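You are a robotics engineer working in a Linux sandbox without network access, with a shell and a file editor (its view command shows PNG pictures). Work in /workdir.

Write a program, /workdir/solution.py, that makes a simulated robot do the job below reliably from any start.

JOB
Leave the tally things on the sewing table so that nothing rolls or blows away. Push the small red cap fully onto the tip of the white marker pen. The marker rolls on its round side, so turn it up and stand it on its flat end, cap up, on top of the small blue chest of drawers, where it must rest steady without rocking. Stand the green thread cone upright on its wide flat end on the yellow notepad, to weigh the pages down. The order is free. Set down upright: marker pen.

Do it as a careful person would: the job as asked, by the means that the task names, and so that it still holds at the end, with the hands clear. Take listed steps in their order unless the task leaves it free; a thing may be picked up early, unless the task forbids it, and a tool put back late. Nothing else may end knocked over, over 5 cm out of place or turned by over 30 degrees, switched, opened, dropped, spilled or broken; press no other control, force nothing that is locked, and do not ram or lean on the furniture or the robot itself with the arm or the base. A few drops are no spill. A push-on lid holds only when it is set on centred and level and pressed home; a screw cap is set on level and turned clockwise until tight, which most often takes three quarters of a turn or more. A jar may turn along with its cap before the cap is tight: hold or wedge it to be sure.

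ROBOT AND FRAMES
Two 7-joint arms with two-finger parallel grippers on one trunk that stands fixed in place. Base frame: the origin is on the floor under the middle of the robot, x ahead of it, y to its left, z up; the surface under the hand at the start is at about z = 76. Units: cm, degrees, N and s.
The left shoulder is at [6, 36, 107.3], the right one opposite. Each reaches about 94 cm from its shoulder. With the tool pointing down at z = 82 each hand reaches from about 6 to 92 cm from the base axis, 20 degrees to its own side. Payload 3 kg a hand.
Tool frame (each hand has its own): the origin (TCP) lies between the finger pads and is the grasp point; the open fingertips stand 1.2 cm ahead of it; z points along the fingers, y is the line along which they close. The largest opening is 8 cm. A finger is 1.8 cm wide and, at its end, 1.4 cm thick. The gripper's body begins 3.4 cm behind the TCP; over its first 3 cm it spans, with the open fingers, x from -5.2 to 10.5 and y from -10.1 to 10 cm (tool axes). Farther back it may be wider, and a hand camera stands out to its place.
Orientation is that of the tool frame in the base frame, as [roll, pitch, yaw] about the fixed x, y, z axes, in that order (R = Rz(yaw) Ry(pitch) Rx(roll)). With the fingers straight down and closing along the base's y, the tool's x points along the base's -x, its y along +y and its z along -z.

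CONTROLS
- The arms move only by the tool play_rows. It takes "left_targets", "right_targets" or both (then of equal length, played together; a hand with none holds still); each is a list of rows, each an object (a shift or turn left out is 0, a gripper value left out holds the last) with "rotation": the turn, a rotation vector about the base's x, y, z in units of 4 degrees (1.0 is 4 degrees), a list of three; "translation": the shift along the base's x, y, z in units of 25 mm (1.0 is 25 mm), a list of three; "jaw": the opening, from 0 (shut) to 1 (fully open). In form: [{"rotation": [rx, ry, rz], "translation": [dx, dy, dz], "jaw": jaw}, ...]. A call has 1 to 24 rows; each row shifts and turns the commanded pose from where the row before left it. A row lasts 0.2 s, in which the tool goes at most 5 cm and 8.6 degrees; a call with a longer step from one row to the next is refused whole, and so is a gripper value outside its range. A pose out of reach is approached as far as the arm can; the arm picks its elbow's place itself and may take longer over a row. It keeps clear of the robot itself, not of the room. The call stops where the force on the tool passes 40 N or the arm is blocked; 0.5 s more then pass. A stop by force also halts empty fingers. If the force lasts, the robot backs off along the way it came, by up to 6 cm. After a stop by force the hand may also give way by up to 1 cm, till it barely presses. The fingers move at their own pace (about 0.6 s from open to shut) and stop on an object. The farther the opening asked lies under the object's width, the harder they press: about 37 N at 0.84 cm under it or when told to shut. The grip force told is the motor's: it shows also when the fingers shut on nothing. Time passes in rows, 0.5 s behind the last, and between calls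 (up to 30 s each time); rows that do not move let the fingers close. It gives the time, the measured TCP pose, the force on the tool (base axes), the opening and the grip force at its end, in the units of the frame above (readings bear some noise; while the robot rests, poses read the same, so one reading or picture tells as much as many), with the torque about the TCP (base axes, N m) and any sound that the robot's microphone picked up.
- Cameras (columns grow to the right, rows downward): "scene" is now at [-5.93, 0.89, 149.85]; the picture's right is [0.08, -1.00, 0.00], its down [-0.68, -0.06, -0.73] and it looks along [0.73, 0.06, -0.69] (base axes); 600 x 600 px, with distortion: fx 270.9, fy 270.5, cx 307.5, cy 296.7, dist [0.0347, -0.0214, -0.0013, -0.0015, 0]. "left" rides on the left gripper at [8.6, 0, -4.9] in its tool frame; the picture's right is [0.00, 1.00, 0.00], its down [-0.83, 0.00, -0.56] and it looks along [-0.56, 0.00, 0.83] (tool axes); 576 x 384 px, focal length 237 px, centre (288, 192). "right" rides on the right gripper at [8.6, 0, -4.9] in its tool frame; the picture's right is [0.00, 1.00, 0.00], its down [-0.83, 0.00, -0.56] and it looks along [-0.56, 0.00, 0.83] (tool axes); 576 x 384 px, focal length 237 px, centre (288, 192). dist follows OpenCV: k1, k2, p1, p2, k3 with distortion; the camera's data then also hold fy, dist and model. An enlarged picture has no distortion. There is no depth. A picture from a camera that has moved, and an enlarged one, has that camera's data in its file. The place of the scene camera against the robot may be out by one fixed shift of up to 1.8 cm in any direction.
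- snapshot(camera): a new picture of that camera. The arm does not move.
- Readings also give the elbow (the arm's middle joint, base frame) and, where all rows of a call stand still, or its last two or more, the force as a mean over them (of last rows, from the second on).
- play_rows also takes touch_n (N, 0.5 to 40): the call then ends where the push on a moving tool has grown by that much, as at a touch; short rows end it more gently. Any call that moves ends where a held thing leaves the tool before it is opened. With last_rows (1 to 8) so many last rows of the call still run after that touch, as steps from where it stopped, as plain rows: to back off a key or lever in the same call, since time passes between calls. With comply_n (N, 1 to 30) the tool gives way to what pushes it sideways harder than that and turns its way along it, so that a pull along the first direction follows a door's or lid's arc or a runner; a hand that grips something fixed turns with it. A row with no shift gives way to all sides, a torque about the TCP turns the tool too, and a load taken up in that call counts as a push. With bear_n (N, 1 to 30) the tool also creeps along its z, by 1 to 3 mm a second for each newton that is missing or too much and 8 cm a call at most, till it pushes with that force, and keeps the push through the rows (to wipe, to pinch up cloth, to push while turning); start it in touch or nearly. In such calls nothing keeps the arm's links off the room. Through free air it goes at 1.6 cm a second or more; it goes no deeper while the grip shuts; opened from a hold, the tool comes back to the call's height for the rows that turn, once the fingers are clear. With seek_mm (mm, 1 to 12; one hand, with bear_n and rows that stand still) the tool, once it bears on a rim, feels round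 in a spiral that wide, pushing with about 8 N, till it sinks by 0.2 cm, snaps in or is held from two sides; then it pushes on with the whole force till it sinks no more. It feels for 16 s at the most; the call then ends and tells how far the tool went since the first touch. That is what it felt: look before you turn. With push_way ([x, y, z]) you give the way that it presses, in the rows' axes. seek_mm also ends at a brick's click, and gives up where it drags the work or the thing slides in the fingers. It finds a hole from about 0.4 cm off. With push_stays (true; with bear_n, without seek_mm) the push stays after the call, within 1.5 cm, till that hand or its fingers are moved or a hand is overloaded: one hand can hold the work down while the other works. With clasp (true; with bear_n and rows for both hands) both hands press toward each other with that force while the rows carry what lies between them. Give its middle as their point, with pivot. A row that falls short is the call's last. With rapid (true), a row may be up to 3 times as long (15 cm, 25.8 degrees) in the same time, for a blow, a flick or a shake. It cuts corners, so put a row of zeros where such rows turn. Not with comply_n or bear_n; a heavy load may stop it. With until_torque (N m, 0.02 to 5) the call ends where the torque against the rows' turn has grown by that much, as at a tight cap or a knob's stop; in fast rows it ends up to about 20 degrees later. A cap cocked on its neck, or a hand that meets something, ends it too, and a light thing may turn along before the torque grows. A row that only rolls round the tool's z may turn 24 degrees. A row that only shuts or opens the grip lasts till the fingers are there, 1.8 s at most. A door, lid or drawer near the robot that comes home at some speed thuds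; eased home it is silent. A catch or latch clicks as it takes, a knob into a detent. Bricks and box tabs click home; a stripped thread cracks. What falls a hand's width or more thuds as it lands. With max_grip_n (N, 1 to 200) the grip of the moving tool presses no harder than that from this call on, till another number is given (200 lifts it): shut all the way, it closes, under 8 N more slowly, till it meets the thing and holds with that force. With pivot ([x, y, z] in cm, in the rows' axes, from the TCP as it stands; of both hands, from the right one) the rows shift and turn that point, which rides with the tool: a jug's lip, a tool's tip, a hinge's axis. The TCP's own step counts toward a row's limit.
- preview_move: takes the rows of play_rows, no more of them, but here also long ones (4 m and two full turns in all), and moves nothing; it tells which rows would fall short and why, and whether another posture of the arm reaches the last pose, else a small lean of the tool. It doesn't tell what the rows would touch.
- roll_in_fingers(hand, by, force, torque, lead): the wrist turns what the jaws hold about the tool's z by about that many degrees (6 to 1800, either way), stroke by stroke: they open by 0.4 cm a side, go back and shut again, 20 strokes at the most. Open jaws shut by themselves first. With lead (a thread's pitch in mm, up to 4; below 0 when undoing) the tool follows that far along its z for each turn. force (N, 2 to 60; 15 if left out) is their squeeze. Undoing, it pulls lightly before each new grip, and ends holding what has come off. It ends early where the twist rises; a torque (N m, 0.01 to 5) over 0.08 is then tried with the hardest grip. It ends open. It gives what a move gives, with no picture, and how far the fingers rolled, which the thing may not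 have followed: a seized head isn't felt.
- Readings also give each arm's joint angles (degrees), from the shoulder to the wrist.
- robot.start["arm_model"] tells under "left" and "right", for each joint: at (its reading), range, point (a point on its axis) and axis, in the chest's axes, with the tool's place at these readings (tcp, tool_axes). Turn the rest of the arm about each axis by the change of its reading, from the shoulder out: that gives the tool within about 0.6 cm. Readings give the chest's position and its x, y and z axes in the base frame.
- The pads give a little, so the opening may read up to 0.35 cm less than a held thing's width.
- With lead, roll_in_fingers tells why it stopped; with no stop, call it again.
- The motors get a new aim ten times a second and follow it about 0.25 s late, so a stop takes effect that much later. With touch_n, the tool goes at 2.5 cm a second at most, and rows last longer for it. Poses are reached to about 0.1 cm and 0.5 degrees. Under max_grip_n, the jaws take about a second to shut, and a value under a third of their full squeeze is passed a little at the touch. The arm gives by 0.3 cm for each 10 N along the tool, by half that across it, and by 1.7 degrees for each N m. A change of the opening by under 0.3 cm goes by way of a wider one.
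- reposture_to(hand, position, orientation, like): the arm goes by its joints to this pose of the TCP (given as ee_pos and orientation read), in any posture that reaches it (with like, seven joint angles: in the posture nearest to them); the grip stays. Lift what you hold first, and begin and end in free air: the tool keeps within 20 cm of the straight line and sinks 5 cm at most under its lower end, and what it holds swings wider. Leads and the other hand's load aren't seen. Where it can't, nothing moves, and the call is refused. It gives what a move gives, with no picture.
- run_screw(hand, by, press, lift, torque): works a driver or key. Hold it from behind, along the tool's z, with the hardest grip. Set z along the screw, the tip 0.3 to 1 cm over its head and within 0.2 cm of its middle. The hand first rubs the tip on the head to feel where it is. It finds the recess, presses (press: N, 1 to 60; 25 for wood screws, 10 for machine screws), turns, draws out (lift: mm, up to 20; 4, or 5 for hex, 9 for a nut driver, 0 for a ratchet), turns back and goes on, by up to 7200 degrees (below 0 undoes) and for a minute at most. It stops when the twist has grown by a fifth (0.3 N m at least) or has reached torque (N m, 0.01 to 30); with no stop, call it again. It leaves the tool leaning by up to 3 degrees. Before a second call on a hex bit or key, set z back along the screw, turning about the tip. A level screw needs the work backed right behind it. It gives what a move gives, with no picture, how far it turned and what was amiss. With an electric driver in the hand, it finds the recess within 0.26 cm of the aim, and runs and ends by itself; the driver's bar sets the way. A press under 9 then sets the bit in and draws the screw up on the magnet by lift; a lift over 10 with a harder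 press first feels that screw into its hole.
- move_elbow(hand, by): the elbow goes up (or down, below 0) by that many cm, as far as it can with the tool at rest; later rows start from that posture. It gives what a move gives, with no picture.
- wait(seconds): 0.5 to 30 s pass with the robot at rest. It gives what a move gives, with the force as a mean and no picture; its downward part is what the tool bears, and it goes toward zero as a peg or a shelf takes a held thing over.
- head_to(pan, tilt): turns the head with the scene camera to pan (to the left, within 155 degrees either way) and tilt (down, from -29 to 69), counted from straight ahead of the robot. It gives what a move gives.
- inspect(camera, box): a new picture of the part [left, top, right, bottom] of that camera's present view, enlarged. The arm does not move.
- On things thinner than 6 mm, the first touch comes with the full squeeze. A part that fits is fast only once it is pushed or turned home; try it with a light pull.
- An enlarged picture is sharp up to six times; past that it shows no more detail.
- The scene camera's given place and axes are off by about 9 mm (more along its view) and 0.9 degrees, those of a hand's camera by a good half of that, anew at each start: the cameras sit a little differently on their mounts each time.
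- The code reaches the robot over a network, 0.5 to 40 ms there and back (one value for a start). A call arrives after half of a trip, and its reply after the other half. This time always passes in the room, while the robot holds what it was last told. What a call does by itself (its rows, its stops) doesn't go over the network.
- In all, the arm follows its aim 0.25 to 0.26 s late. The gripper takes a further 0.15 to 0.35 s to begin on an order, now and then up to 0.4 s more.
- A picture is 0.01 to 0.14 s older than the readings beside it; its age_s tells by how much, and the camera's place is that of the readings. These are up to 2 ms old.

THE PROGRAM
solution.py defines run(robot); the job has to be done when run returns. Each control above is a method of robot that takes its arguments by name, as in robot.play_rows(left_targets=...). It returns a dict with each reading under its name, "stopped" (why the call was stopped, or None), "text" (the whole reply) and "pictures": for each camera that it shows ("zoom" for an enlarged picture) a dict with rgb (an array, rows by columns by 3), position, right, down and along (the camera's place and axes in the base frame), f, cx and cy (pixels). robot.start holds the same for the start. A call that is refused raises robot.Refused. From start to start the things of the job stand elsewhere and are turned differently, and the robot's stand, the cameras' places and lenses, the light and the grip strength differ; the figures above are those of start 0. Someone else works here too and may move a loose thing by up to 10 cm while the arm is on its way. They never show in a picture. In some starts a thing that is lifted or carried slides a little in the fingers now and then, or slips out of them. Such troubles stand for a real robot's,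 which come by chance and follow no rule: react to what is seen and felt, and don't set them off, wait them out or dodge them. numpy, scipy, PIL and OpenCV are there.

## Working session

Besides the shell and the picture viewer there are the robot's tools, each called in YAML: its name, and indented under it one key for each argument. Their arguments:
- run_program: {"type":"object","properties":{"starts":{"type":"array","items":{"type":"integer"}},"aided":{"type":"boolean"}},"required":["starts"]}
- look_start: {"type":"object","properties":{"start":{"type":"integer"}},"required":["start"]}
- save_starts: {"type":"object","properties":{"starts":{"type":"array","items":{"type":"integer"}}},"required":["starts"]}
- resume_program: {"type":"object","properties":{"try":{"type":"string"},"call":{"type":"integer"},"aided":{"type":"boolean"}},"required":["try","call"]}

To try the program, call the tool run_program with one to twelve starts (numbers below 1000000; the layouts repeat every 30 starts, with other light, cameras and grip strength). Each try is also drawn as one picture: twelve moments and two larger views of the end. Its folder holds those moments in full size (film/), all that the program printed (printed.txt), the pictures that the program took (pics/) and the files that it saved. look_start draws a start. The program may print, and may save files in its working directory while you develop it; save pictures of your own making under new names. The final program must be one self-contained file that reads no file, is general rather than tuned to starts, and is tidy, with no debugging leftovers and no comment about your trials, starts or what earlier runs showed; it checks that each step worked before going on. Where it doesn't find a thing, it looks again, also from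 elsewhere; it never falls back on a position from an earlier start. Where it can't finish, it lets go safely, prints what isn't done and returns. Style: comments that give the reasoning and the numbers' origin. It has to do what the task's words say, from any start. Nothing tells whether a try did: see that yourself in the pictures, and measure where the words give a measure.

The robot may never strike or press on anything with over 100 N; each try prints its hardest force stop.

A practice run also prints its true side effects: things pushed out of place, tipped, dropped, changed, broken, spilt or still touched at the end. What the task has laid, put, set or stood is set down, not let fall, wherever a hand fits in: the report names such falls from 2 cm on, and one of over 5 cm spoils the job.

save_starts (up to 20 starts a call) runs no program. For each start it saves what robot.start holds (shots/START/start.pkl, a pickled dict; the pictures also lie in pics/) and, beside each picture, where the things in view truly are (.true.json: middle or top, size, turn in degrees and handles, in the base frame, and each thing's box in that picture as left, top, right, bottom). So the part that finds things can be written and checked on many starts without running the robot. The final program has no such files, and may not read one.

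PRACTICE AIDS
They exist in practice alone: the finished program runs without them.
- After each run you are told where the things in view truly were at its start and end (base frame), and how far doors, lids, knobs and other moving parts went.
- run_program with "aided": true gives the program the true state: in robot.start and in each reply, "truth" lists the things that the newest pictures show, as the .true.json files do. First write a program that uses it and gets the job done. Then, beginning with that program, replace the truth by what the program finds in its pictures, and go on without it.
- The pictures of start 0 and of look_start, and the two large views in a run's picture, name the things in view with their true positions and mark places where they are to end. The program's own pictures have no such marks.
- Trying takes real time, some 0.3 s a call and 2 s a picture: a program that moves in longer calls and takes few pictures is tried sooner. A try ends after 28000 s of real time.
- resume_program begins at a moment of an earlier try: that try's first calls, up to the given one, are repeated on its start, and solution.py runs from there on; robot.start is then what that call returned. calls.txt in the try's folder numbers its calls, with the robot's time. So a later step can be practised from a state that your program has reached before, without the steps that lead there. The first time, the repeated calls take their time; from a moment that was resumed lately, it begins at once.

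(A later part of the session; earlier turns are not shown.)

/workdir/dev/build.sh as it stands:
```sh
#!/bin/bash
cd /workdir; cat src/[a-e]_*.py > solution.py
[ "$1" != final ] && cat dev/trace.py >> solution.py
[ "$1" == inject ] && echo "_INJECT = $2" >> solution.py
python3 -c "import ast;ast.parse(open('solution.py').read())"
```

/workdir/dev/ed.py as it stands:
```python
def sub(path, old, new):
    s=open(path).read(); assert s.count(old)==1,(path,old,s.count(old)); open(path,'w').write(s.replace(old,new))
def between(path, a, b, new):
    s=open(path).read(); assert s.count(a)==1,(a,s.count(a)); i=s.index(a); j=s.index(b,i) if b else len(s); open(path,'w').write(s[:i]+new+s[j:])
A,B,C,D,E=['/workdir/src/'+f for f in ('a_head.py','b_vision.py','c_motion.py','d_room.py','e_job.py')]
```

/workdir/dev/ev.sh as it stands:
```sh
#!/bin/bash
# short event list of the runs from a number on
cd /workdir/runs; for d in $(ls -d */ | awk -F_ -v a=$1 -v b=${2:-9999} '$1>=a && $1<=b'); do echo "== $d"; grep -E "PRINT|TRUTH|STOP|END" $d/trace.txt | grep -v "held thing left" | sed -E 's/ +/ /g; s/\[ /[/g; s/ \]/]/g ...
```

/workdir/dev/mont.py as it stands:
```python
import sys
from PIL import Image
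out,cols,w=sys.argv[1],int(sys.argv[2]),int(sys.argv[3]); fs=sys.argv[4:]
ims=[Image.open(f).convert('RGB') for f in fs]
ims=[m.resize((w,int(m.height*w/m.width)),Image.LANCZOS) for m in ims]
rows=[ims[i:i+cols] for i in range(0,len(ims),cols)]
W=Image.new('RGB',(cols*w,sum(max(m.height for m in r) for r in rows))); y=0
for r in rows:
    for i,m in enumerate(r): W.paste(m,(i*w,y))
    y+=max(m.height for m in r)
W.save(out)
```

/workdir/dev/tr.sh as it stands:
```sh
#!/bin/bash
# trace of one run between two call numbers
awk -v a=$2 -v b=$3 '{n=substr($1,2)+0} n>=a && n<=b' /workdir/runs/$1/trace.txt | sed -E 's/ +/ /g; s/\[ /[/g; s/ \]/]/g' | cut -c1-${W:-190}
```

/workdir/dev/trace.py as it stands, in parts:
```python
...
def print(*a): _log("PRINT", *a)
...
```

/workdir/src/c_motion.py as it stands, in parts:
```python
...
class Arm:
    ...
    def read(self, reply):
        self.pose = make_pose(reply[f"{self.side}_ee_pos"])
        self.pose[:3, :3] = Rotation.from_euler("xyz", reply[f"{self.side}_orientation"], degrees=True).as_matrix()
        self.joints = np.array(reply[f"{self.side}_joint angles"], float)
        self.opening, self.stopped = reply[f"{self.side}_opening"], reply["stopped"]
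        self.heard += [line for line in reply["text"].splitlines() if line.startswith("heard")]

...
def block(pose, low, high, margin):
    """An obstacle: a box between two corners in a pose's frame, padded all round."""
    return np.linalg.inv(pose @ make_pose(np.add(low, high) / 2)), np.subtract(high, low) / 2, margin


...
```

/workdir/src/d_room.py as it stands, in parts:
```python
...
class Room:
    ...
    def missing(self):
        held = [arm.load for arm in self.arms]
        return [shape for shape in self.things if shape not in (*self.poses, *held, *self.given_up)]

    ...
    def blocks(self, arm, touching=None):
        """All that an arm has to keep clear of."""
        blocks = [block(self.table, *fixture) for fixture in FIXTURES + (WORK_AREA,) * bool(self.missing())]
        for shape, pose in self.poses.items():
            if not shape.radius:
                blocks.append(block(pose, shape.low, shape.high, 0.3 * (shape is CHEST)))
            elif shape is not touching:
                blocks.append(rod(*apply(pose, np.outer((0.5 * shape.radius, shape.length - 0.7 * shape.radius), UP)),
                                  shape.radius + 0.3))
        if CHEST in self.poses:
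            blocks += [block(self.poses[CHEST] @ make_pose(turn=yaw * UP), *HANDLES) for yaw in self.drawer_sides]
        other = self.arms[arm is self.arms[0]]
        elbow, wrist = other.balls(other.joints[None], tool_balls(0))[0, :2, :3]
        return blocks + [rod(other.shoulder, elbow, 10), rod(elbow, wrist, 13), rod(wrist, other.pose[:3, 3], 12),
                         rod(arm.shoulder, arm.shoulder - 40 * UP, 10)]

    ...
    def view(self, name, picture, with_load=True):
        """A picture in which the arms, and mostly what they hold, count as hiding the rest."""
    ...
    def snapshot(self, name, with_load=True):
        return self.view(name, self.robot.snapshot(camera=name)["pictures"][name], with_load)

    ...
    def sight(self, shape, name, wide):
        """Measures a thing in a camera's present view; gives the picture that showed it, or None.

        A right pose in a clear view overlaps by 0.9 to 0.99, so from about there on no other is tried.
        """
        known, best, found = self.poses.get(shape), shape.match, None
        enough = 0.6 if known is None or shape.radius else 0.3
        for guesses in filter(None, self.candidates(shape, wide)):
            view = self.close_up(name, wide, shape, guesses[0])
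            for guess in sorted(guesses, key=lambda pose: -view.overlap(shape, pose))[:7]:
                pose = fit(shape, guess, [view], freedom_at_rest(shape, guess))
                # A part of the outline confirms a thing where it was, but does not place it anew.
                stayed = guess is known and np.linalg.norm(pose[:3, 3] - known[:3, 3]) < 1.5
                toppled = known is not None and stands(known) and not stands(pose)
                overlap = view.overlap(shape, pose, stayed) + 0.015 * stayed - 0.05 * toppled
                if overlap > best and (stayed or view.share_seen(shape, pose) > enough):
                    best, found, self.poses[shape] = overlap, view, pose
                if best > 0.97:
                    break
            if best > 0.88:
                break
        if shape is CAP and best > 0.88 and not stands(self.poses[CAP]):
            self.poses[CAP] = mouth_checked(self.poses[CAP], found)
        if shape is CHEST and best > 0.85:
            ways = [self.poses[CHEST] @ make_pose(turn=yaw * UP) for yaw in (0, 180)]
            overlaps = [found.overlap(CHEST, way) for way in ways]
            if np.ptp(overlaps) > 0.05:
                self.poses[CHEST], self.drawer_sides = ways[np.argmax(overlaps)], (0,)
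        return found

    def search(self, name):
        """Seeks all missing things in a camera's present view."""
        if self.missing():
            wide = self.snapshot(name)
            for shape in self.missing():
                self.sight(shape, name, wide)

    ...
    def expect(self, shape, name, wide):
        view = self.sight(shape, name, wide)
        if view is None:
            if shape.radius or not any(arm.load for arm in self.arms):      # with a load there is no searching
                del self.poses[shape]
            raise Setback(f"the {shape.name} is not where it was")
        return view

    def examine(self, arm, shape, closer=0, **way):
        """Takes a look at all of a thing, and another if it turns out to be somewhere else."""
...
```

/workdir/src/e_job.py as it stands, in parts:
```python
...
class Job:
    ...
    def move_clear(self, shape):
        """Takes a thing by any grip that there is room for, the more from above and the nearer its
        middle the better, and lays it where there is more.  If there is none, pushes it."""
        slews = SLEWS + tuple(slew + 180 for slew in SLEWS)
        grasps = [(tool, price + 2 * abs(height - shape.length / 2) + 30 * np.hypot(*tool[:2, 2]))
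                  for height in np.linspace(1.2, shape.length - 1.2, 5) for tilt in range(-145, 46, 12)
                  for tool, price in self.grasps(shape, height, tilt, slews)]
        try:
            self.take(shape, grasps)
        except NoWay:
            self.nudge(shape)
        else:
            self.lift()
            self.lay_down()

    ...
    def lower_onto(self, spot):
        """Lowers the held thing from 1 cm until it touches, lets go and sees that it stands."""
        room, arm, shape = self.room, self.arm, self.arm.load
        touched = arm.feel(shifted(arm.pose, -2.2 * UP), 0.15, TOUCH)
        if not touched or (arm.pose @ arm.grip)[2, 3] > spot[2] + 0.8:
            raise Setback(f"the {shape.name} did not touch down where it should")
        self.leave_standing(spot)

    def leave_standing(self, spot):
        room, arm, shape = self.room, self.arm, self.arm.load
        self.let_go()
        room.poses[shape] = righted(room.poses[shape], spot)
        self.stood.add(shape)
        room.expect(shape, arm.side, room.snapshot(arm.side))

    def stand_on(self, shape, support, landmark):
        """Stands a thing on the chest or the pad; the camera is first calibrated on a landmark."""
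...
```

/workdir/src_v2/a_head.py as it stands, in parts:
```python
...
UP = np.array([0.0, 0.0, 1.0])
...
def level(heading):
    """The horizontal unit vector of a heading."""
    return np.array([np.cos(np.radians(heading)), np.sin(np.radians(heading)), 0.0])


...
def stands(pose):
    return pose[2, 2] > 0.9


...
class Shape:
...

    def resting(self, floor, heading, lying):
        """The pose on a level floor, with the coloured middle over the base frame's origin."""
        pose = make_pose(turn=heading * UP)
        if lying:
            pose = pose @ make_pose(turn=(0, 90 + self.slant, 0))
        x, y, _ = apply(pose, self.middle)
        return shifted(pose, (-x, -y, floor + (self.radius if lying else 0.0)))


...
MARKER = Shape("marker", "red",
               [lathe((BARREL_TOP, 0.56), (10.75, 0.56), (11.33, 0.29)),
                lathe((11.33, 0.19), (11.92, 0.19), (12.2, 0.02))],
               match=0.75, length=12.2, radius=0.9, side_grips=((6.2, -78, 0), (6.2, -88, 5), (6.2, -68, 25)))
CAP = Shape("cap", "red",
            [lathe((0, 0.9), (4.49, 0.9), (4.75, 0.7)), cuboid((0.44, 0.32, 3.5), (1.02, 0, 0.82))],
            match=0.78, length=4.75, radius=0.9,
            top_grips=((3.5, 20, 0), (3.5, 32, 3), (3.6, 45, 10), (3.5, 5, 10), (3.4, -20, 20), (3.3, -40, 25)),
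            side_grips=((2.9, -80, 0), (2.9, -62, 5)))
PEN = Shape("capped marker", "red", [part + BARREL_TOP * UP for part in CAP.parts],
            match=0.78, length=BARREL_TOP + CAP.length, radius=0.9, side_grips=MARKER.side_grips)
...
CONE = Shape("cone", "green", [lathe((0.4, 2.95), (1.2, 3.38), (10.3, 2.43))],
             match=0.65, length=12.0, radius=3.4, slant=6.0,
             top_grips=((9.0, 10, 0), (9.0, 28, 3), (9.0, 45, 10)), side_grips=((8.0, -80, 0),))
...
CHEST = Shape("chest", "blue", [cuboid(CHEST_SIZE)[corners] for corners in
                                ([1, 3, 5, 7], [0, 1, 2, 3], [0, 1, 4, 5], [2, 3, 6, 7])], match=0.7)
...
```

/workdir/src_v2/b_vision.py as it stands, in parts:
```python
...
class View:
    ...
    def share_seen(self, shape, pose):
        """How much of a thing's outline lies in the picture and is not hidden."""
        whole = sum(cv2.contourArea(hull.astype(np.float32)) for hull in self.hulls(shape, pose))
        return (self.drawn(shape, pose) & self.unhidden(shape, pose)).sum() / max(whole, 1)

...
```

```bash
cd /workdir && W=130 dev/ev.sh 35 | grep -v -E "END|injected redo|does not stand on" ; grep -h -A1 "" /dev/null; python3 - <<'EOF'
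# agreement of the two looks before each grip
import re,glob,numpy as np
for f in sorted(glob.glob('/workdir/runs/035_*/trace.txt')):
    L=open(f).read().split('\n'); out=[]
    for i,l in enumerate(L):
        if 'PRINT take' in l:
            s=[x for x in L[max(0,i-6):i] if ' sight ' in x][-2:]
            p=[np.array(re.search(r'\[([^\]]*)\] z',x.split('sight')[1]).group(1).split(),float) for x in s]
            if len(p)==2: out.append((l.split()[4],round(float(np.linalg.norm(p[0]-p[1])),2)))
    print(f.split('/')[-2],out)
EOF
```

```text
== 035_start14/
[43 46s] take cone left grip 10 open 5.14
[79 86s] take cone left grip 10 open 5.14
[133 139s] take marker left grip 78 open 1.64
[174 193s] take marker left grip 78 open 1.64
[212 229s] take cap left grip 32 open 1.68
[241 281s] hook True [0.36, -0.1, -0.18, -0.33, -0.62, -0.76]
[245 283s] lean 0.8 foot [-0. 0. 0.01]
[278 321s] take capped marker left grip 78 open 1.67
[283 326s] TRUTH moved marker cap [38.5, 61.6, 99.3] [38.5, 61.5, 102.3] 177 177 0 play_rows
[291 334s] TRUTH moved marker cap [38.4, 61.1, 101.6] [38.5, 61.1, 99.7] 175 175 5 play_rows
[300 348s] Done.
== 035_start19/
[38 36s] take cone right grip 10 open 5.1
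[71 78s] take cone right grip 10 open 5.15
[114 119s] take marker left grip 78 open 1.61
[154 171s] take marker left grip 78 open 1.63
[175 186s] ! the marker is not where it was
[203 219s] ! the marker is not where it was
[217 238s] ! the marker is not where it was
[244 267s] take cap left grip 20 open 1.99
[272 310s] hook True [0.35, 0.01, -0.08, -0.15, -0.34, -0.64]
[276 313s] lean 0.1 foot [-0.1 0.02 0.04]
[304 350s] take capped marker left grip 78 open 1.6
[306 352s] TRUTH moved marker cap [71.6, 7.3, 99.3] [71.6, 7.3, 102.3] -162 -162 0 play_rows
[308 354s] TRUTH moved marker cap [71.6, 7.3, 102.4] [70.2, 7.7, 102.3] -162 -171 1 play_rows
[313 357s] TRUTH moved marker cap [70.1, 7.6, 102.3] [70.2, 7.7, 100.3] -171 -171 1 play_rows
[319 366s] Done.
== 035_start22/
[38 41s] take cone right grip 28 open 5.23
[67 84s] ! the fingers met something on their way to the cone
[82 102s] ! the fingers met something on their way to the cone
[98 123s] ! the fingers met something on their way to the cone
[114 143s] ! the fingers met something on their way to the cone
[129 161s] ! the fingers met something on their way to the cone
[144 180s] ! the fingers met something on their way to the cone
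[160 201s] ! the fingers met something on their way to the cone
[176 219s] ! the fingers met something on their way to the cone
[191 239s] ! the fingers met something on their way to the cone
[206 260s] ! the fingers met something on their way to the cone
[224 281s] take cone right grip 35 open 4.96
[232 301s] moved clear
[232 301s] ! the cone was in an awkward place and had to be moved first
[251 319s] take cone right grip 28 open 5.1
[294 371s] take marker left grip 78 open 1.63
[334 425s] take marker left grip 78 open 1.64
[370 457s] take cap left grip 20 open 2.09
[398 501s] hook True [0.38, -0.02, -0.12, -0.1, -0.17, -0.51]
[402 504s] lean 0.2 foot [-0.03 0.04 0.03]
[430 538s] take capped marker left grip 78 open 1.62
[433 543s] TRUTH moved marker cap [70.7, 12.7, 99.3] [70.6, 12.7, 102.3] 118 117 0 play_rows
[440 548s] TRUTH moved marker cap [70.5, 12.8, 102] [70.5, 12.7, 100] 119 119 1 play_rows
[447 558s] Done.
== 035_start5/
[38 38s] take cone right grip 10 open 5.27
[42 46s] carry stop 2.5 True [69.1 -27.55 88.52] goal [69.79 -27.87 88.39] F [-1.6 0.6 2.9] [34. 29. -28. 113. 35. 36. -54.]
[42 46s] ! the right arm met something on its way
[78 88s] take cone right grip 10 open 4.91
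[124 133s] take marker left grip 88 open 1.67
[169 190s] take marker left grip 78 open 1.66
[187 205s] ! the marker did not touch down where it should
[218 236s] take cap left grip 32 open 2.09
[246 280s] hook True [0.29, 0.01, -0.11, -0.09, -0.24, -0.43]
[250 282s] lean 0.6 foot [0.14 -0.04 0.01]
[279 319s] take capped marker left grip 78 open 1.64
[281 324s] TRUTH moved marker cap [70.5, 7.8, 99.3] [70.5, 7.8, 102.5] 163 162 0 play_rows
[288 328s] TRUTH moved marker cap [70.5, 8, 102.2] [70.4, 8.2, 100.3] 163 163 1 play_rows
[289 330s] TRUTH moved marker cap [70.4, 8.2, 100.3] [70.5, 8.1, 99.3] 163 163 0 play_rows
[295 338s] Done.
035_start14 [('cone', 0.03), ('cone', 0.01), ('marker', 0.03), ('marker', 0.05), ('cap', 0.04), ('capped', 0.04)]
035_start19 [('cone', 0.09), ('cone', 0.02), ('marker', 0.02), ('marker', 0.13), ('cap', 0.05), ('capped', 0.05)]
035_start22 [('cone', 0.05), ('cone', 0.05), ('cone', 0.05), ('marker', 0.05), ('marker', 0.0), ('cap', 0.07), ('capped', 0.09)]
035_start5 [('cone', 0.03), ('cone', 0.01), ('marker', 0.02), ('marker', 0.04), ('cap', 0.05), ('capped', 0.02)]
```

```bash
cd /workdir && echo 22; dev/tr.sh 035_start22 44 98 | cut -c1-200; echo 19; dev/tr.sh 035_start19 158 225 | cut -c1-170
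```

```text
22
[44 60s] load cone [4.4 0.06 7.65] z[-0.54 -0. -0.84] h162 tilt 0.7 open 5.23 iou 0.97 | err [0.28 0.04 0.33] true tilt 4 yaw -142.0
[46 61s] load cone [4.49 0.02 7.68] z[-0.54 -0. -0.84] h162 tilt 0.3 open 5.23 iou 0.96 | err [0.2 0.04 0.33] true tilt 4 yaw -142.0
[48 64s] feel 2.0 True [94.49 -28.72 86.24] goal [94.45 -28.73 84.53] F [0.4 -0.2 -0.5] [-1. 72. 13. 46. -24. 31. 17.]
[52 68s] sight cone right [95.35 -28.7 76.8] z[-0. 0. 1.] h14 iou 0.96 seen 1.01 | err [0.25 0.1 0.] true tilt 0 yaw -142.0
[52 68s] PRINT injected redo cone
[52 68s] PRINT Trying again: the cone does not stand on the pad
[53 70s] feel 8.0 False [90.27 -28.52 97.92] goal [90.3 -28.61 97.89] F [0.3 -0.5 0.6] [-4. 48. 14. 72. -24. 30. 20.]
[54 71s] go left [32. 39.95 109.97] z[0.17 -0. -0.99] h180 [-2. -65. -6. 166. -5. 69. -4.] 0.6s
[54 71s] mount [0.68 -0.27 0.05 0.05 0.56 0.01]
[55 73s] go right [81.36 -31.52 108.24] z[0.25 0.02 -0.97] h-177 [-13. 31. 22. 80. -13. 57. 7.] 0.9s
[57 73s] sight pad right [97.79 -30.42 76.] z[0. 0. 1.] h89 iou 0.98 seen 1.01 | err [1.49 0.08 0.] true tilt 0 yaw 89.0
[58 75s] go right [90.4 -29.13 99.2] z[0.26 0.02 -0.97] h-175 [-2. 62. 18. 40. -17. 66. 4.] 1.1s
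[60 75s] sight cone right [95.26 -28.71 76.8] z[-0. 0. 1.] h12 iou 0.97 seen 1.01 | err [0.16 0.09 0.] true tilt 0 yaw -142.0
[61 80s] go right [90.81 -28.37 89.23] z[0.57 -0.03 -0.82] h177 [-1. 56. 8. 71. -28. 20. 28.] 3.5s
[63 80s] sight cone right [95.38 -28.76 76.8] z[-0. 0. 1.] h12 iou 0.95 seen 1.01 | err [0.28 0.04 0.] true tilt 0 yaw -142.0
[66 81s] sight cone right [95.37 -28.72 76.8] z[-0. 0. 1.] h12 iou 0.93 seen 1.01 | err [0.27 0.08 0.] true tilt 0 yaw -142.0
[67 84s] feel 4.0 True [94.55 -28.73 83.8] goal [94.68 -28.69 83.78] F [-0.2 0.6 0.] [0. 74. 9. 47. -25. 26. 22.]
[67 84s] PRINT Trying again: the fingers met something on their way to the cone
[68 89s] feel 8.0 False [94.59 -28.67 93.22] goal [94.55 -28.73 93.] F [-0.1 0.5 0.2] [-1. 63. 10. 54. -24. 30. 21.]
[69 89s] go left [32. 39.94 110.06] z[0.17 -0. -0.98] h180 [-2. -65. -6. 166. -5. 70. -4.] 0.6s
[69 89s] mount [0.68 -0.27 0.05 0.05 0.56 0.01]
[70 91s] go right [81.49 -31.33 108.09] z[0.26 0.02 -0.97] h-176 [-12. 31. 21. 80. -13. 56. 6.] 0.9s
[72 91s] sight pad right [97.76 -30.58 76.] z[0. 0. 1.] h89 iou 0.98 seen 1.01 | err [1.46 -0.08 0.] true tilt 0 yaw 89.0
[73 93s] go right [90.39 -29.19 98.85] z[0.25 0.03 -0.97] h-175 [-2. 62. 17. 38. -16. 66. 4.] 1.2s
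[75 93s] sight cone right [95.24 -28.72 76.8] z[-0. 0. 1.] h12 iou 0.97 seen 1.01 | err [0.14 0.08 0.] true tilt 0 yaw -142.0
[76 98s] go right [90.54 -28.45 89.48] z[0.57 -0.03 -0.82] h177 [-1. 55. 8. 72. -28. 20. 28.] 3.1s
[78 98s] sight cone right [95.35 -28.77 76.8] z[-0. 0. 1.] h12 iou 0.95 seen 1.01 | err [0.25 0.03 0.] true tilt 0 yaw -142.0
[81 99s] sight cone right [95.35 -28.71 76.8] z[-0. 0. 1.] h12 iou 0.92 seen 1.01 | err [0.25 0.09 0.] true tilt 0 yaw -142.0
[82 102s] feel 4.0 True [94. -28.78 85.02] goal [94.66 -28.67 83.78] F [-1.6 0.6 1.9] [-0. 70. 9. 52. -25. 25. 23.]
[82 102s] PRINT Trying again: the fingers met something on their way to the cone
[83 106s] feel 8.0 False [93.98 -28.71 92.98] goal [94. -28.78 93.] F [0.2 0.3 0.3] [-1. 61. 10. 57. -24. 29. 22.]
[84 107s] go left [31.98 39.92 110.03] z[0.17 -0. -0.98] h180 [-2. -65. -6. 166. -5. 70. -4.] 0.6s
[84 107s] mount [0.68 -0.27 0.05 0.05 0.56 0.01]
[85 109s] go right [81.51 -31.38 108.18] z[0.26 0.01 -0.97] h-177 [-12. 31. 20. 79. -13. 57. 7.] 1.6s
[87 109s] sight pad right [97.83 -30.43 76.] z[0. 0. 1.] h89 iou 0.98 seen 1.01 | err [1.53 0.07 0.] true tilt 0 yaw 89.0
[88 112s] go right [90.21 -29.35 99.] z[0.26 0.02 -0.97] h-175 [-3. 60. 17. 43. -16. 64. 4.] 1.3s
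[90 112s] sight cone right [95.28 -28.7 76.8] z[-0. 0. 1.] h10 iou 0.97 seen 1.01 | err [0.18 0.1 0.] true tilt 0 yaw -142.0
[91 117s] go right [90.79 -29.56 91.78] z[0.56 0.09 -0.82] h-170 [-10. 55. 18. 72. -22. 21. 5.] 4.8s
[93 117s] sight cone right [95.37 -28.73 76.8] z[-0. 0. 1.] h8 iou 0.96 seen 1.01 | err [0.27 0.07 0.] true tilt 0 yaw -142.0
[96 118s] sight cone right [95.37 -28.73 76.8] z[-0. 0. 1.] h7 iou 0.96 seen 1.01 | err [0.27 0.07 0.] true tilt 0 yaw -142.0
[97 122s] feel 4.0 False [94.73 -28.74 86.24] goal [94.69 -28.84 86.18] F [-0.3 0.5 -0.4] [-5. 72. 18. 49. -20. 26. 1.]
[98 123s] feel 4.0 True [95.15 -28.86 85.9] goal [95.37 -28.73 85.2] F [-1.1 -0.1 2.] [-4. 74. 18. 45. -20. 28. 0.]
[98 123s] PRINT Trying again: the fingers met something on their way to the cone
19
[159 173s] load marker [-6.02 0.11 1.3] z[0.97 0. -0.23] h62 tilt 0.9 open 1.63 iou 0.97 | err [-0.12 0.08 0.05] true tilt 0 yaw -129.0
[160 175s] go left [71.69 7.53 97.35] z[0.15 -0.96 -0.23] h-81 [17. 34. -7. 101. 97. 70. 47.] 1.8s
[161 175s] sight chest left [72.01 7.76 76.] z[0. 0. 1.] h75 iou 0.93 seen 0.13 | err [0.11 0.16 0.] true tilt 0 yaw -105.0
[163 175s] load marker [-6.04 0.08 1.14] z[0.98 -0. -0.21] h63 tilt 1.0 open 1.63 iou 0.91 | err [-0.11 0.08 0.11] true tilt 1 yaw -123.0
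[168 176s] load marker [-6. 0.1 1.1] z[0.98 -0. -0.21] h63 tilt 0.2 open 1.63 iou 0.90 | err [-0.14 0.18 0.05] true tilt 0 yaw -123.0
[170 183s] feel 2.0 True [71.78 7.4 94.41] goal [71.72 7.42 93.11] F [0.1 0. 0.5] [16. 37. -6. 100. 98. 70. 45.]
[175 186s] sight marker left None
[175 186s] PRINT Trying again: the marker is not where it was
[176 190s] feel 8.0 False [70.54 15.12 101.1] goal [70.55 15.09 101.04] F [-0.1 -0.2 0.1] [11. 27. -9. 106. 92. 76. 48.]
[180 191s] sight marker left [84.35 -43.8 76.9] z[-0.9 -0.43 0.] h-155 iou 0.77 seen 0.86 | err [7.14 -53.91 -17.4] true tilt 0 yaw -123.0
[181 198s] go left [31.97 40.1 110.07] z[0.17 -0. -0.99] h180 [2. -66. -10. 166. -9. 70. -1.] 3.4s
[183 203s] go right [53.78 14.75 93.86] z[0.26 0.02 -0.97] h-176 [71. 32. -26. 101. 4. 39. 43.] 4.6s
[185 203s] sight cap right [58.1 15.12 76.] z[0. 0. 1.] h-90 iou 0.98 seen 0.98 | err [0.1 0.32 0.08] true tilt 0 yaw -180.0
[186 205s] go right [51.67 8.74 87.27] z[0.5 0.5 -0.71] h-135 [54. 32. -13. 130. -14. -28. 16.] 1.7s
[188 205s] sight cap right [58.13 15.2 76.] z[0. 0. 1.] h-90 iou 0.97 seen 0.87 | err [0.13 0.4 0.08] true tilt 0 yaw -180.0
[189 207s] go right [57.84 11.03 93.66] z[0.02 0.26 -0.96] h-96 [-2. 43. 50. 99. -29. 44. -28.] 1.4s
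[191 207s] sight cap right [58. 15.23 76.] z[0. 0. 1.] h-94 iou 0.95 seen 0.90 | err [-0. 0.43 0.08] true tilt 0 yaw -180.0
[192 209s] go right [57.84 15.33 92.17] z[-0. -0. -1.] h-136 [20. 47. 34. 78. -28. 63. 14.] 1.2s
[194 209s] sight cap right [58.04 15.19 76.] z[0. 0. 1.] h-90 iou 0.96 seen 0.92 | err [0.04 0.39 0.08] true tilt 0 yaw -180.0
[194 209s] mount [-0.35 -0.22 0.63 0.26 -0.14 -0.38]
[195 212s] go right [56.22 -2.82 104.77] z[0.43 0.28 -0.86] h-146 [-14. 1. 47. 133. -3. 16. 2.] 1.7s
[198 212s] sight chest right [71.8 7.3 76.] z[0. 0. 1.] h-105 iou 0.94 seen 0.98 | err [-0.1 -0.3 0.] true tilt 0 yaw -105.0
[200 219s] go right [71.9 -47.79 88.17] z[0.26 -0.05 -0.97] h170 [-12. 29. 1. 112. -2. 24. 2.] 4.4s
[203 219s] sight marker right None
[203 219s] PRINT Trying again: the marker is not where it was
[204 222s] feel 8.0 False [71.85 -47.75 93.21] goal [71.9 -47.79 93.17] F [-0.6 0.4 0.3] [-12. 24. 2. 112. -2. 29. 1.]
[208 222s] sight marker left [92.32 -4.92 76.] z[0. 0. 1.] h3 iou 0.79 seen 1.04 | err [20.62 -12.42 -12.2] true tilt 0 yaw -123.0
[209 228s] go left [32.08 39.92 110.1] z[0.17 0. -0.99] h-180 [2. -65. -9. 166. -8. 70. -0.] 1.4s
[209 228s] mount [-0.35 -0.22 0.63 0.26 -0.14 -0.38]
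[211 233s] go right [55.68 -3.04 104.82] z[0.42 0.27 -0.87] h-146 [5. -0. 29. 134. -0. 16. 0.] 3.7s
[213 233s] sight chest right [71.78 7.35 76.] z[0. 0. 1.] h-105 iou 0.94 seen 1.01 | err [-0.12 -0.25 0.] true tilt 0 yaw -105.0
[215 238s] go right [86.33 -15.14 98.3] z[0.36 0.61 -0.71] h-120 [5. 46. 9. 73. 46. 39. -81.] 3.9s
[217 238s] sight marker right None
[217 238s] PRINT Trying again: the marker is not where it was
[218 241s] feel 8.0 False [86.41 -15.11 103.33] goal [86.33 -15.14 103.3] F [0.2 -0.8 -0.5] [5. 43. 8. 72. 43. 43. -77.]
[222 241s] sight marker left None
[225 241s] sight marker right [71.7 6.72 88.2] z[0. 0. 1.] h-2 iou 0.97 seen 0.87 | err [0. -0.78 0.] true tilt 0 yaw -123.0
```

```bash
cd /workdir && echo 5; dev/tr.sh 035_start5 169 198 | cut -c1-200; echo 14; dev/tr.sh 035_start14 278 300 | cut -c1-200; cat dev/pic.py | head -30
```

```text
5
[169 190s] PRINT take marker left grip 78 open 1.66
[171 190s] load marker [-6. -0.06 1.13] z[0.98 0. -0.2] h27 tilt 0.3 open 1.66 iou 0.96 | err [0.02 0.01 0.08] true tilt 0 yaw -127.0
[174 193s] load marker [-5.93 -0.05 1.09] z[0.98 0. -0.2] h28 tilt 0.3 open 1.66 iou 0.90 | err [-0. 0.05 0.1] true tilt 0 yaw -127.0
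[175 195s] go left [70.49 9.8 97.18] z[0.11 -0.97 -0.2] h-84 [17. 34. -11. 103. 96. 76. 45.] 2.3s
[176 195s] sight chest left [70.53 8.1 76.] z[0. 0. 1.] h-2 iou 0.86 seen 0.15 | err [0.03 -0. 0.] true tilt 0 yaw -1.0
[180 195s] load marker [-5.95 -0.04 1.03] z[0.98 0. -0.2] h30 tilt 0.1 open 1.66 iou 0.87 | err [0.01 0.06 0.14] true tilt 1 yaw -124.0
[185 199s] load marker [-5.96 -0.04 1.02] z[0.98 0. -0.2] h30 tilt 0.4 open 1.66 iou 0.87 | err [0. 0.08 0.13] true tilt 1 yaw -124.0
[187 205s] feel 2.0 True [70.49 9.9 95.16] goal [70.47 9.9 93.08] F [-0.5 0. 0.9] [17. 36. -10. 102. 97. 76. 44.]
[187 205s] PRINT Trying again: the marker did not touch down where it should
[188 206s] feel 4.0 False [70.42 9.92 97.12] goal [70.49 9.9 97.16] F [0.6 0.6 0.1] [17. 34. -10. 103. 96. 76. 45.]
[189 208s] go left [70.55 9.83 97.17] z[0.51 -0.84 -0.2] h-59 [21. 25. -7. 115. 122. 55. 36.] 2.4s
[191 208s] load marker [-6.77 0.02 1.28] z[0.98 -0. -0.21] h31 tilt 0.4 open 1.66 iou 0.97 | err [-0.04 0.04 0.08] true tilt 0 yaw -93.0
[192 211s] go left [70.55 8. 98.07] z[0.59 -0.78 -0.21] h-53 [23. 24. -6. 115. 130. 48. 33.] 3.6s
[193 211s] sight chest left [70.49 8.19 76.] z[0. 0. 1.] h-1 iou 0.87 seen 0.13 | err [-0.01 0.09 0.] true tilt 0 yaw -1.0
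[195 211s] load marker [-6.76 -0.06 1.25] z[0.98 0. -0.21] h32 tilt 0.1 open 1.66 iou 0.96 | err [-0. 0.07 0.1] true tilt 1 yaw -88.0
[198 213s] load marker [-6.77 -0.04 1.26] z[0.98 0. -0.2] h32 tilt 0.3 open 1.66 iou 0.96 | err [-0. 0.07 0.09] true tilt 1 yaw -88.0
14
[278 321s] PRINT take capped marker left grip 78 open 1.67
[282 321s] load capped marker [-5.87 -0.08 1.17] z[0.98 -0. -0.21] h78 tilt 0.0 open 1.67 iou 0.88 | err [-0.04 0.07 0.96] true tilt 0 yaw -104.0
[283 326s] TRUTH moved marker cap [38.5, 61.6, 99.3] [38.5, 61.5, 102.3] 177.0 177.0 0 play_rows
[284 326s] load capped marker [-5.52 -0.08 1.67] z[0.96 -0. -0.28] h72 tilt 4.2 open 1.67 iou 0.93 | err [0.07 0.06 1.17] true tilt 0 yaw -104.0
[285 327s] go left [38.26 61.67 97.] z[0.63 -0.73 -0.28] h-49 [-91. 8. 26. 140. 60. 86. 32.] 1.7s
[286 327s] sight chest left [38.53 61.9 76.] z[0. 0. 1.] h-128 iou 0.82 seen 0.16 | err [-0.17 0. 0.] true tilt 0 yaw -128.0
[288 327s] load capped marker [-5.39 -0.19 1.66] z[0.96 -0. -0.29] h74 tilt 0.4 open 1.67 iou 0.90 | err [0.13 0.07 1.32] true tilt 4 yaw -107.0
[290 331s] load capped marker [-5.33 -0.19 1.64] z[0.96 -0. -0.29] h74 tilt 0.2 open 1.67 iou 0.89 | err [0.14 0.1 1.38] true tilt 5 yaw -107.0
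[291 334s] TRUTH moved marker cap [38.4, 61.1, 101.6] [38.5, 61.1, 99.7] 175.0 175.0 5 play_rows
[292 336s] feel 2.0 True [38.23 61.55 94.5] goal [38.23 61.54 92.62] F [0. -0.2 0.1] [-90. 11. 26. 140. 59. 83. 29.]
[298 339s] sight capped marker left [38.15 61.66 88.2] z[0. 0. 1.] h-94 iou 0.50 seen 0.86 | err [0.25 -0.34 0.66] true tilt 0 yaw -106.0
[300 348s] go left [32.01 39.96 110.04] z[0.17 0. -0.98] h-180 [-58. -80. 34. 162. 41. 88. -48.] 4.0s
[300 348s] PRINT Done.
[300 348s] END real 363
# picture file for a call number (snapshot/inspect calls), by counting
import sys,glob,os
def pics(run):
    calls=[l.split() for l in open(f'/workdir/runs/{run}/calls.txt')]
    fs=sorted(f for f in glob.glob(f'/workdir/runs/{run}/pics/*.png') if not os.path.basename(f).startswith('000'))
    fs.sort(key=lambda f:int(os.path.basename(f).split('_')[0]))
    want=[int(c[0]) for c in calls if c[3] in('snapshot','inspect','head_to')]
    return dict(zip(want,fs)),len(want),len(fs)
if __name__=='__main__':
    out=[]
    for a in sys.argv[1:]:
        run,ns=a.split(':'); m,nw,nf=pics(run)
        if nw!=nf: print('count differs',run,nw,nf,file=sys.stderr)
        out+=[m[max(k for k in m if k<=int(n))] for n in ns.split(',')]
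    print(' '.join(out))
```

```bash
cd /workdir && python3 dev/mont.py /tmp/m.png 3 420 $(python3 dev/pic.py 035_start19:172,175,177,180,208 035_start14:284) && python3 - <<'EOF'
import re,glob,numpy as np,collections
D=collections.defaultdict(list)
for f in sorted(glob.glob('/workdir/runs/0[23]*/trace.txt')):
    if int(f.split('/')[-2][:3])<26: continue
    last={}
    for l in open(f):
        m=re.search(r'sight (capped marker|\w+) \w+ \[([^\]]*)\] z.*iou ([\d.]+) seen ([\d.]+)',l)
        if 'PRINT take' in l: last.pop(l.split()[4],None)
        if not m: continue
        n,p,iou=m.group(1),np.array(m.group(2).split(),float),float(m.group(3))
        if n not in last or np.linalg.norm(p-last[n])>1.5: D[n].append((iou,f.split('/')[-2][:12],l.split()[0]))
        last[n]=p
for n,v in D.items():
    v.sort(); print(n,len(v),np.percentile([x[0] for x in v],[5,25,50]).round(2),v[:9])
EOF
```

```text
chest 39 [0.84 0.91 0.96] [(0.72, '028_start64', '[3'), (0.84, '026_start50', '[3'), (0.84, '027_start50', '[2'), (0.85, '028_start62', '[2'), (0.88, '026_start54', '[2'), (0.88, '027_start54', '[3'), (0.88, '033_start78', '[2'), (0.89, '035_start14', '[2'), (0.9, '035_start22', '[2')]
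pad 49 [0.68 0.9  0.96] [(0.61, '033_start108', '[3'), (0.64, '034_start320', '[3'), (0.68, '026_start50', '[4'), (0.68, '027_start50', '[3'), (0.78, '028_start63', '[3'), (0.78, '033_start63', '[3'), (0.79, '028_start60', '[3'), (0.8, '033_start93', '[3'), (0.82, '028_start66', '[3')]
cap 57 [0.91 0.95 0.97] [(0.81, '028_start64', '[28'), (0.88, '034_start329', '[129'), (0.9, '035_start14', '[4'), (0.91, '034_start325', '[5'), (0.92, '026_start50', '[6'), (0.92, '028_start60', '[5'), (0.92, '034_start317', '[4'), (0.93, '027_start50', '[5'), (0.94, '028_start65', '[299')]
marker 95 [0.44 0.82 0.95] [(0.21, '035_start19', '[133'), (0.23, '035_start22', '[356'), (0.35, '026_start50', '[100'), (0.35, '027_start50', '[109'), (0.42, '034_start320', '[117'), (0.45, '034_start323', '[107'), (0.48, '027_start53', '[101'), (0.48, '033_start108', '[111'), (0.5, '026_start53', '[99')]
cone 101 [0.84 0.95 0.96] [(0.73, '028_start61', '[45'), (0.73, '028_start66', '[49'), (0.75, '028_start66', '[60'), (0.75, '033_start63', '[36'), (0.8, '034_start321', '[49'), (0.84, '028_start65', '[44'), (0.86, '028_start65', '[52'), (0.86, '028_start65', '[74'), (0.92, '028_start61', '[162')]
capped marker 32 [0.69 0.92 0.96] [(0.49, '035_start19', '[318'), (0.68, '028_start62', '[149'), (0.69, '034_start317', '[182'), (0.72, '035_start5', '[254'), (0.73, '034_start320', '[168'), (0.74, '027_start47', '[175'), (0.77, '034_start323', '[158'), (0.89, '033_start48', '[158'), (0.93, '034_start321', '[198')]
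```

View /tmp/m.png

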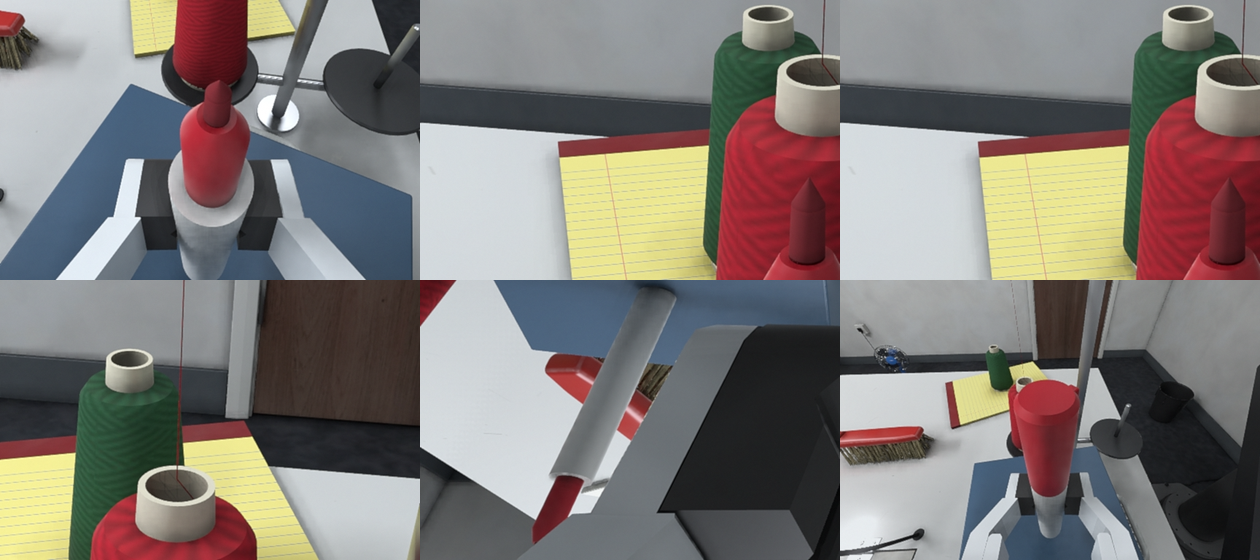

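```bash
cd /workdir && cat > /tmp/e2.py <<'EOF'
exec(open('/workdir/dev/ed.py').read())
sub(E, '''        self.stood.add(shape)
        room.expect(shape, arm.side, room.snapshot(arm.side))
''', '''        self.stood.add(shape)
        if not room.sight(shape, arm.side, room.snapshot(arm.side)):
            room.examine(arm, shape)    # from the side it may be lost against the red cone
''')
sub(E, '''    def leave_standing(self, spot):
''', '''    def leave_standing(self, spot):
        """Lets go of a thing that stands at a spot, and looks whether it stays."""
''')
sub(E, '''        """Lowers the held thing from 1 cm until it touches, lets go and sees that it stands."""
        room, arm, shape = self.room, self.arm, self.arm.load
''', '''        """Lowers the held thing from 1 cm until it touches, and leaves it there."""
        arm, shape = self.arm, self.arm.load
''')
sub(E, '''for tilt in range(-145, 46, 12)
                  for tool''', '''for tilt in range(-145, 46, 12)
                  if shape.clears_palm(height, tilt) for tool''')
sub(A, '''    def resting(self, floor, heading, lying):''', '''    def clears_palm(self, height, tilt):
        """Whether a grip keeps the thing's ends off the palm, which is 3.4 cm behind the TCP."""
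        along, across, _ = level(tilt)
        end_radius = min(self.radius, 1.4)      # the cone ends in a narrower tube
        return max((self.length - height) * along, -height * along) + end_radius * abs(across) < 3.3

    def resting(self, floor, heading, lying):''')
sub(D, '''        enough = 0.6 if known is None or shape.radius else 0.3
''', '''        enough = 0.6 if known is None or shape.radius else 0.3
        convincing = 0.84 * (shape.colour == "red")     # bits of the brush or the pad's binding reach 0.8
''')
sub(D, '''                if overlap > best and (stayed or view.share_seen(shape, pose) > enough):
''', '''                if overlap > best and (stayed or overlap > convincing and view.share_seen(shape, pose) > enough):
''')
sub(D, '''                blocks.append(block(pose, shape.low, shape.high, 0.3 * (shape is CHEST)))
''', '''                lost_on_top = PEN.length * (shape is CHEST and bool({MARKER, PEN} & set(self.missing())))
                blocks.append(block(pose, shape.low, shape.high + lost_on_top * UP, 0.3 * (shape is CHEST)))
''')
sub(D, '''        """All that an arm has to keep clear of."""
''', '''        """All that an arm has to keep clear of, and where a missing thing might be."""
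''')
EOF
python3 /tmp/e2.py && awk 'length > 120 {print FILENAME": "FNR": "length}' src/*.py; python3 - <<'EOF'
exec(open('/workdir/src/a_head.py').read())
for sh in (CONE,MARKER,CAP):
    print(sh.name,[(h,t,sh.clears_palm(h,t)) for h,t,_ in sh.top_grips+sh.side_grips if not sh.clears_palm(h,t)])
    for h in np.linspace(1.2,sh.length-1.2,5): print('  ',round(h,1),[t for t in range(-145,46,12) if sh.clears_palm(h,t)])
EOF
cat dev/drops.py | head -40
```

```text
cone [(9.0, 28, np.False_)]
   1.2 [-145, -133, -121, -109, -97, -85]
   3.6 [-121, -109, -97, -85]
   6.0 [-109, -97, -85, -73]
   8.4 [-97, -85, -73, -61]
   10.8 [-97, -85, -73, -61, -49, -37, -25, -13, -1, 11, 23, 35]
marker []
   1.2 [-145, -133, -121, -109, -97, -85]
   3.6 [-133, -121, -109, -97, -85]
   6.1 [-109, -97, -85, -73]
   8.6 [-97, -85, -73, -61, -49]
   11.0 [-97, -85, -73, -61, -49, -37, -25, -13, -1, 11, 23, 35]
cap []
   1.2 [-145, -133, -121, -109, -97, -85, -73, -61, -49]
   1.8 [-145, -133, -121, -109, -97, -85, -73, -61, -49, -37, -25, -13, -1, 11, 23, 35]
   2.4 [-145, -133, -121, -109, -97, -85, -73, -61, -49, -37, -25, -13, -1, 11, 23, 35]
   3.0 [-145, -133, -121, -109, -97, -85, -73, -61, -49, -37, -25, -13, -1, 11, 23, 35]
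   3.6 [-133, -121, -109, -97, -85, -73, -61, -49, -37, -25, -13, -1, 11, 23, 35]
exec(open('dev/why.py').read().split("if __name__=='__main__':\n  ims")[0])
what={'m':MARKER,'c':CAP,'k':CONE}[sys.argv[1]]; rng=np.random.default_rng(int(sys.argv[2])); res=[]
for it in range(int(sys.argv[3])):
    n=int(rng.integers(30)); job=new_job(n); room=job.room; P=S['P']; room.find()
    sup=PAD if what is CONE else CHEST
    while True:
        a=rng.random(); c=(1-a)*apply(room.poses[what],what.length/2*UP)+a*room.poses[sup][:3,3]+rng.normal(0,6,3)
        p=lying(what,c,rng.uniform(0,360))
        if what is not MARKER and rng.random()<.4: p=make_pose((*c[:2],76),rng.uniform(0,360)*UP)
        if what is CAP and np.linalg.norm(c[:2]-room.poses[CHEST][:2,3])<3: continue
        pass; ends=apply(p,np.outer(np.linspace(0,what.length,5),UP))
        ins=[room.inset(e,CHEST) for e in ends]; t=apply(np.linalg.inv(room.table),ends)
        if ins[2]>1: p=shifted(p,12.2*UP)
        elif max(ins)>-what.radius: continue
        elif room.inset(ends[2],PAD)>0: p=shifted(p,.8*UP)
        if t[2,0]<1 or abs(t[2,1])>39: continue
        ends=apply(p,np.outer(np.linspace(0,what.length,5),UP))
        d=room.rehearsals(room.arms[0],0,touching=what)[1].distances(ends)
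        if (d[:,1:8]<what.radius-1.5).any() or (d[:,-5]<what.radius*.6).any(): continue
        break
    room.poses[what]=p
    if len(sys.argv)>4 and str(it) not in sys.argv[4:]: continue
    if what is CAP: room.poses[MARKER]=make_pose(room.poses[CHEST][:3,3]+12.2*UP)
    im=draw(room); t0=time.time(); ok=False
    for k in range(6):
        try: (job.weigh_down_pad if what is CONE else job.put_cap_on if what is CAP else lambda:job.ensure(MARKER,CHEST,CAP))(); ok=True; break
        except Setback as e:
            S['log'].append(str(e)[-11:]); room.restlessness=3*k+3
            if isinstance(e,NoWay): job.free_hand()
            room.withdraw(job.arm)
    res.append((ok,len(S['log'])))
    if not ok or len(S['log'])>3:
        print(it,n,ok,S['log'][:12],f'{time.time()-t0:.0f}s'); cv2.putText(im,f'{it} L{n} {ok}',(10,30),0,1,(0,0,0),2); cv2.imwrite(f'/tmp/drop_{sys.argv[1]}{it:02d}.png',im)
print(sys.argv[1],'ok',sum(o for o,_ in res),'direct',sum(o and l==1 for o,l in res),'of',len(res))
```

```bash
cd /workdir && python3 - <<'EOF'
exec(open('/workdir/dev/ed.py').read())
sub(E, "np.linspace(1.2, shape.length - 1.2, 5) for tilt", "np.linspace(1.2, shape.high[2] - 1.2, 5) for tilt")
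EOF
(OMP_NUM_THREADS=1 timeout 570 python3 dev/drops.py m 11 24 > /tmp/d1.txt 2>&1 & (OMP_NUM_THREADS=1 timeout 280 python3 dev/drops.py k 12 14 > /tmp/d2.txt 2>&1;  OMP_NUM_THREADS=1 timeout 290 python3 dev/drops.py c 13 14 > /tmp/d3.txt 2>&1); wait); cat /tmp/d1.txt /tmp/d2.txt /tmp/d3.txt | cut -c1-220; dev/build.sh inject '{"cap":0.3,"marker":0.6,"cone":0.4}'
```

```text
7 26 True ['mark@95', 'moved first', 'mark@95', 'moved first', 'mark@78'] 11s
m ok 24 direct 17 of 24
k ok 14 direct 10 of 14
0 26 False ['nudge3', 'moved first', 'no free way', 'no free way', 'no free way', 'no free way', 'no free way'] 12s
c ok 13 direct 7 of 14
```

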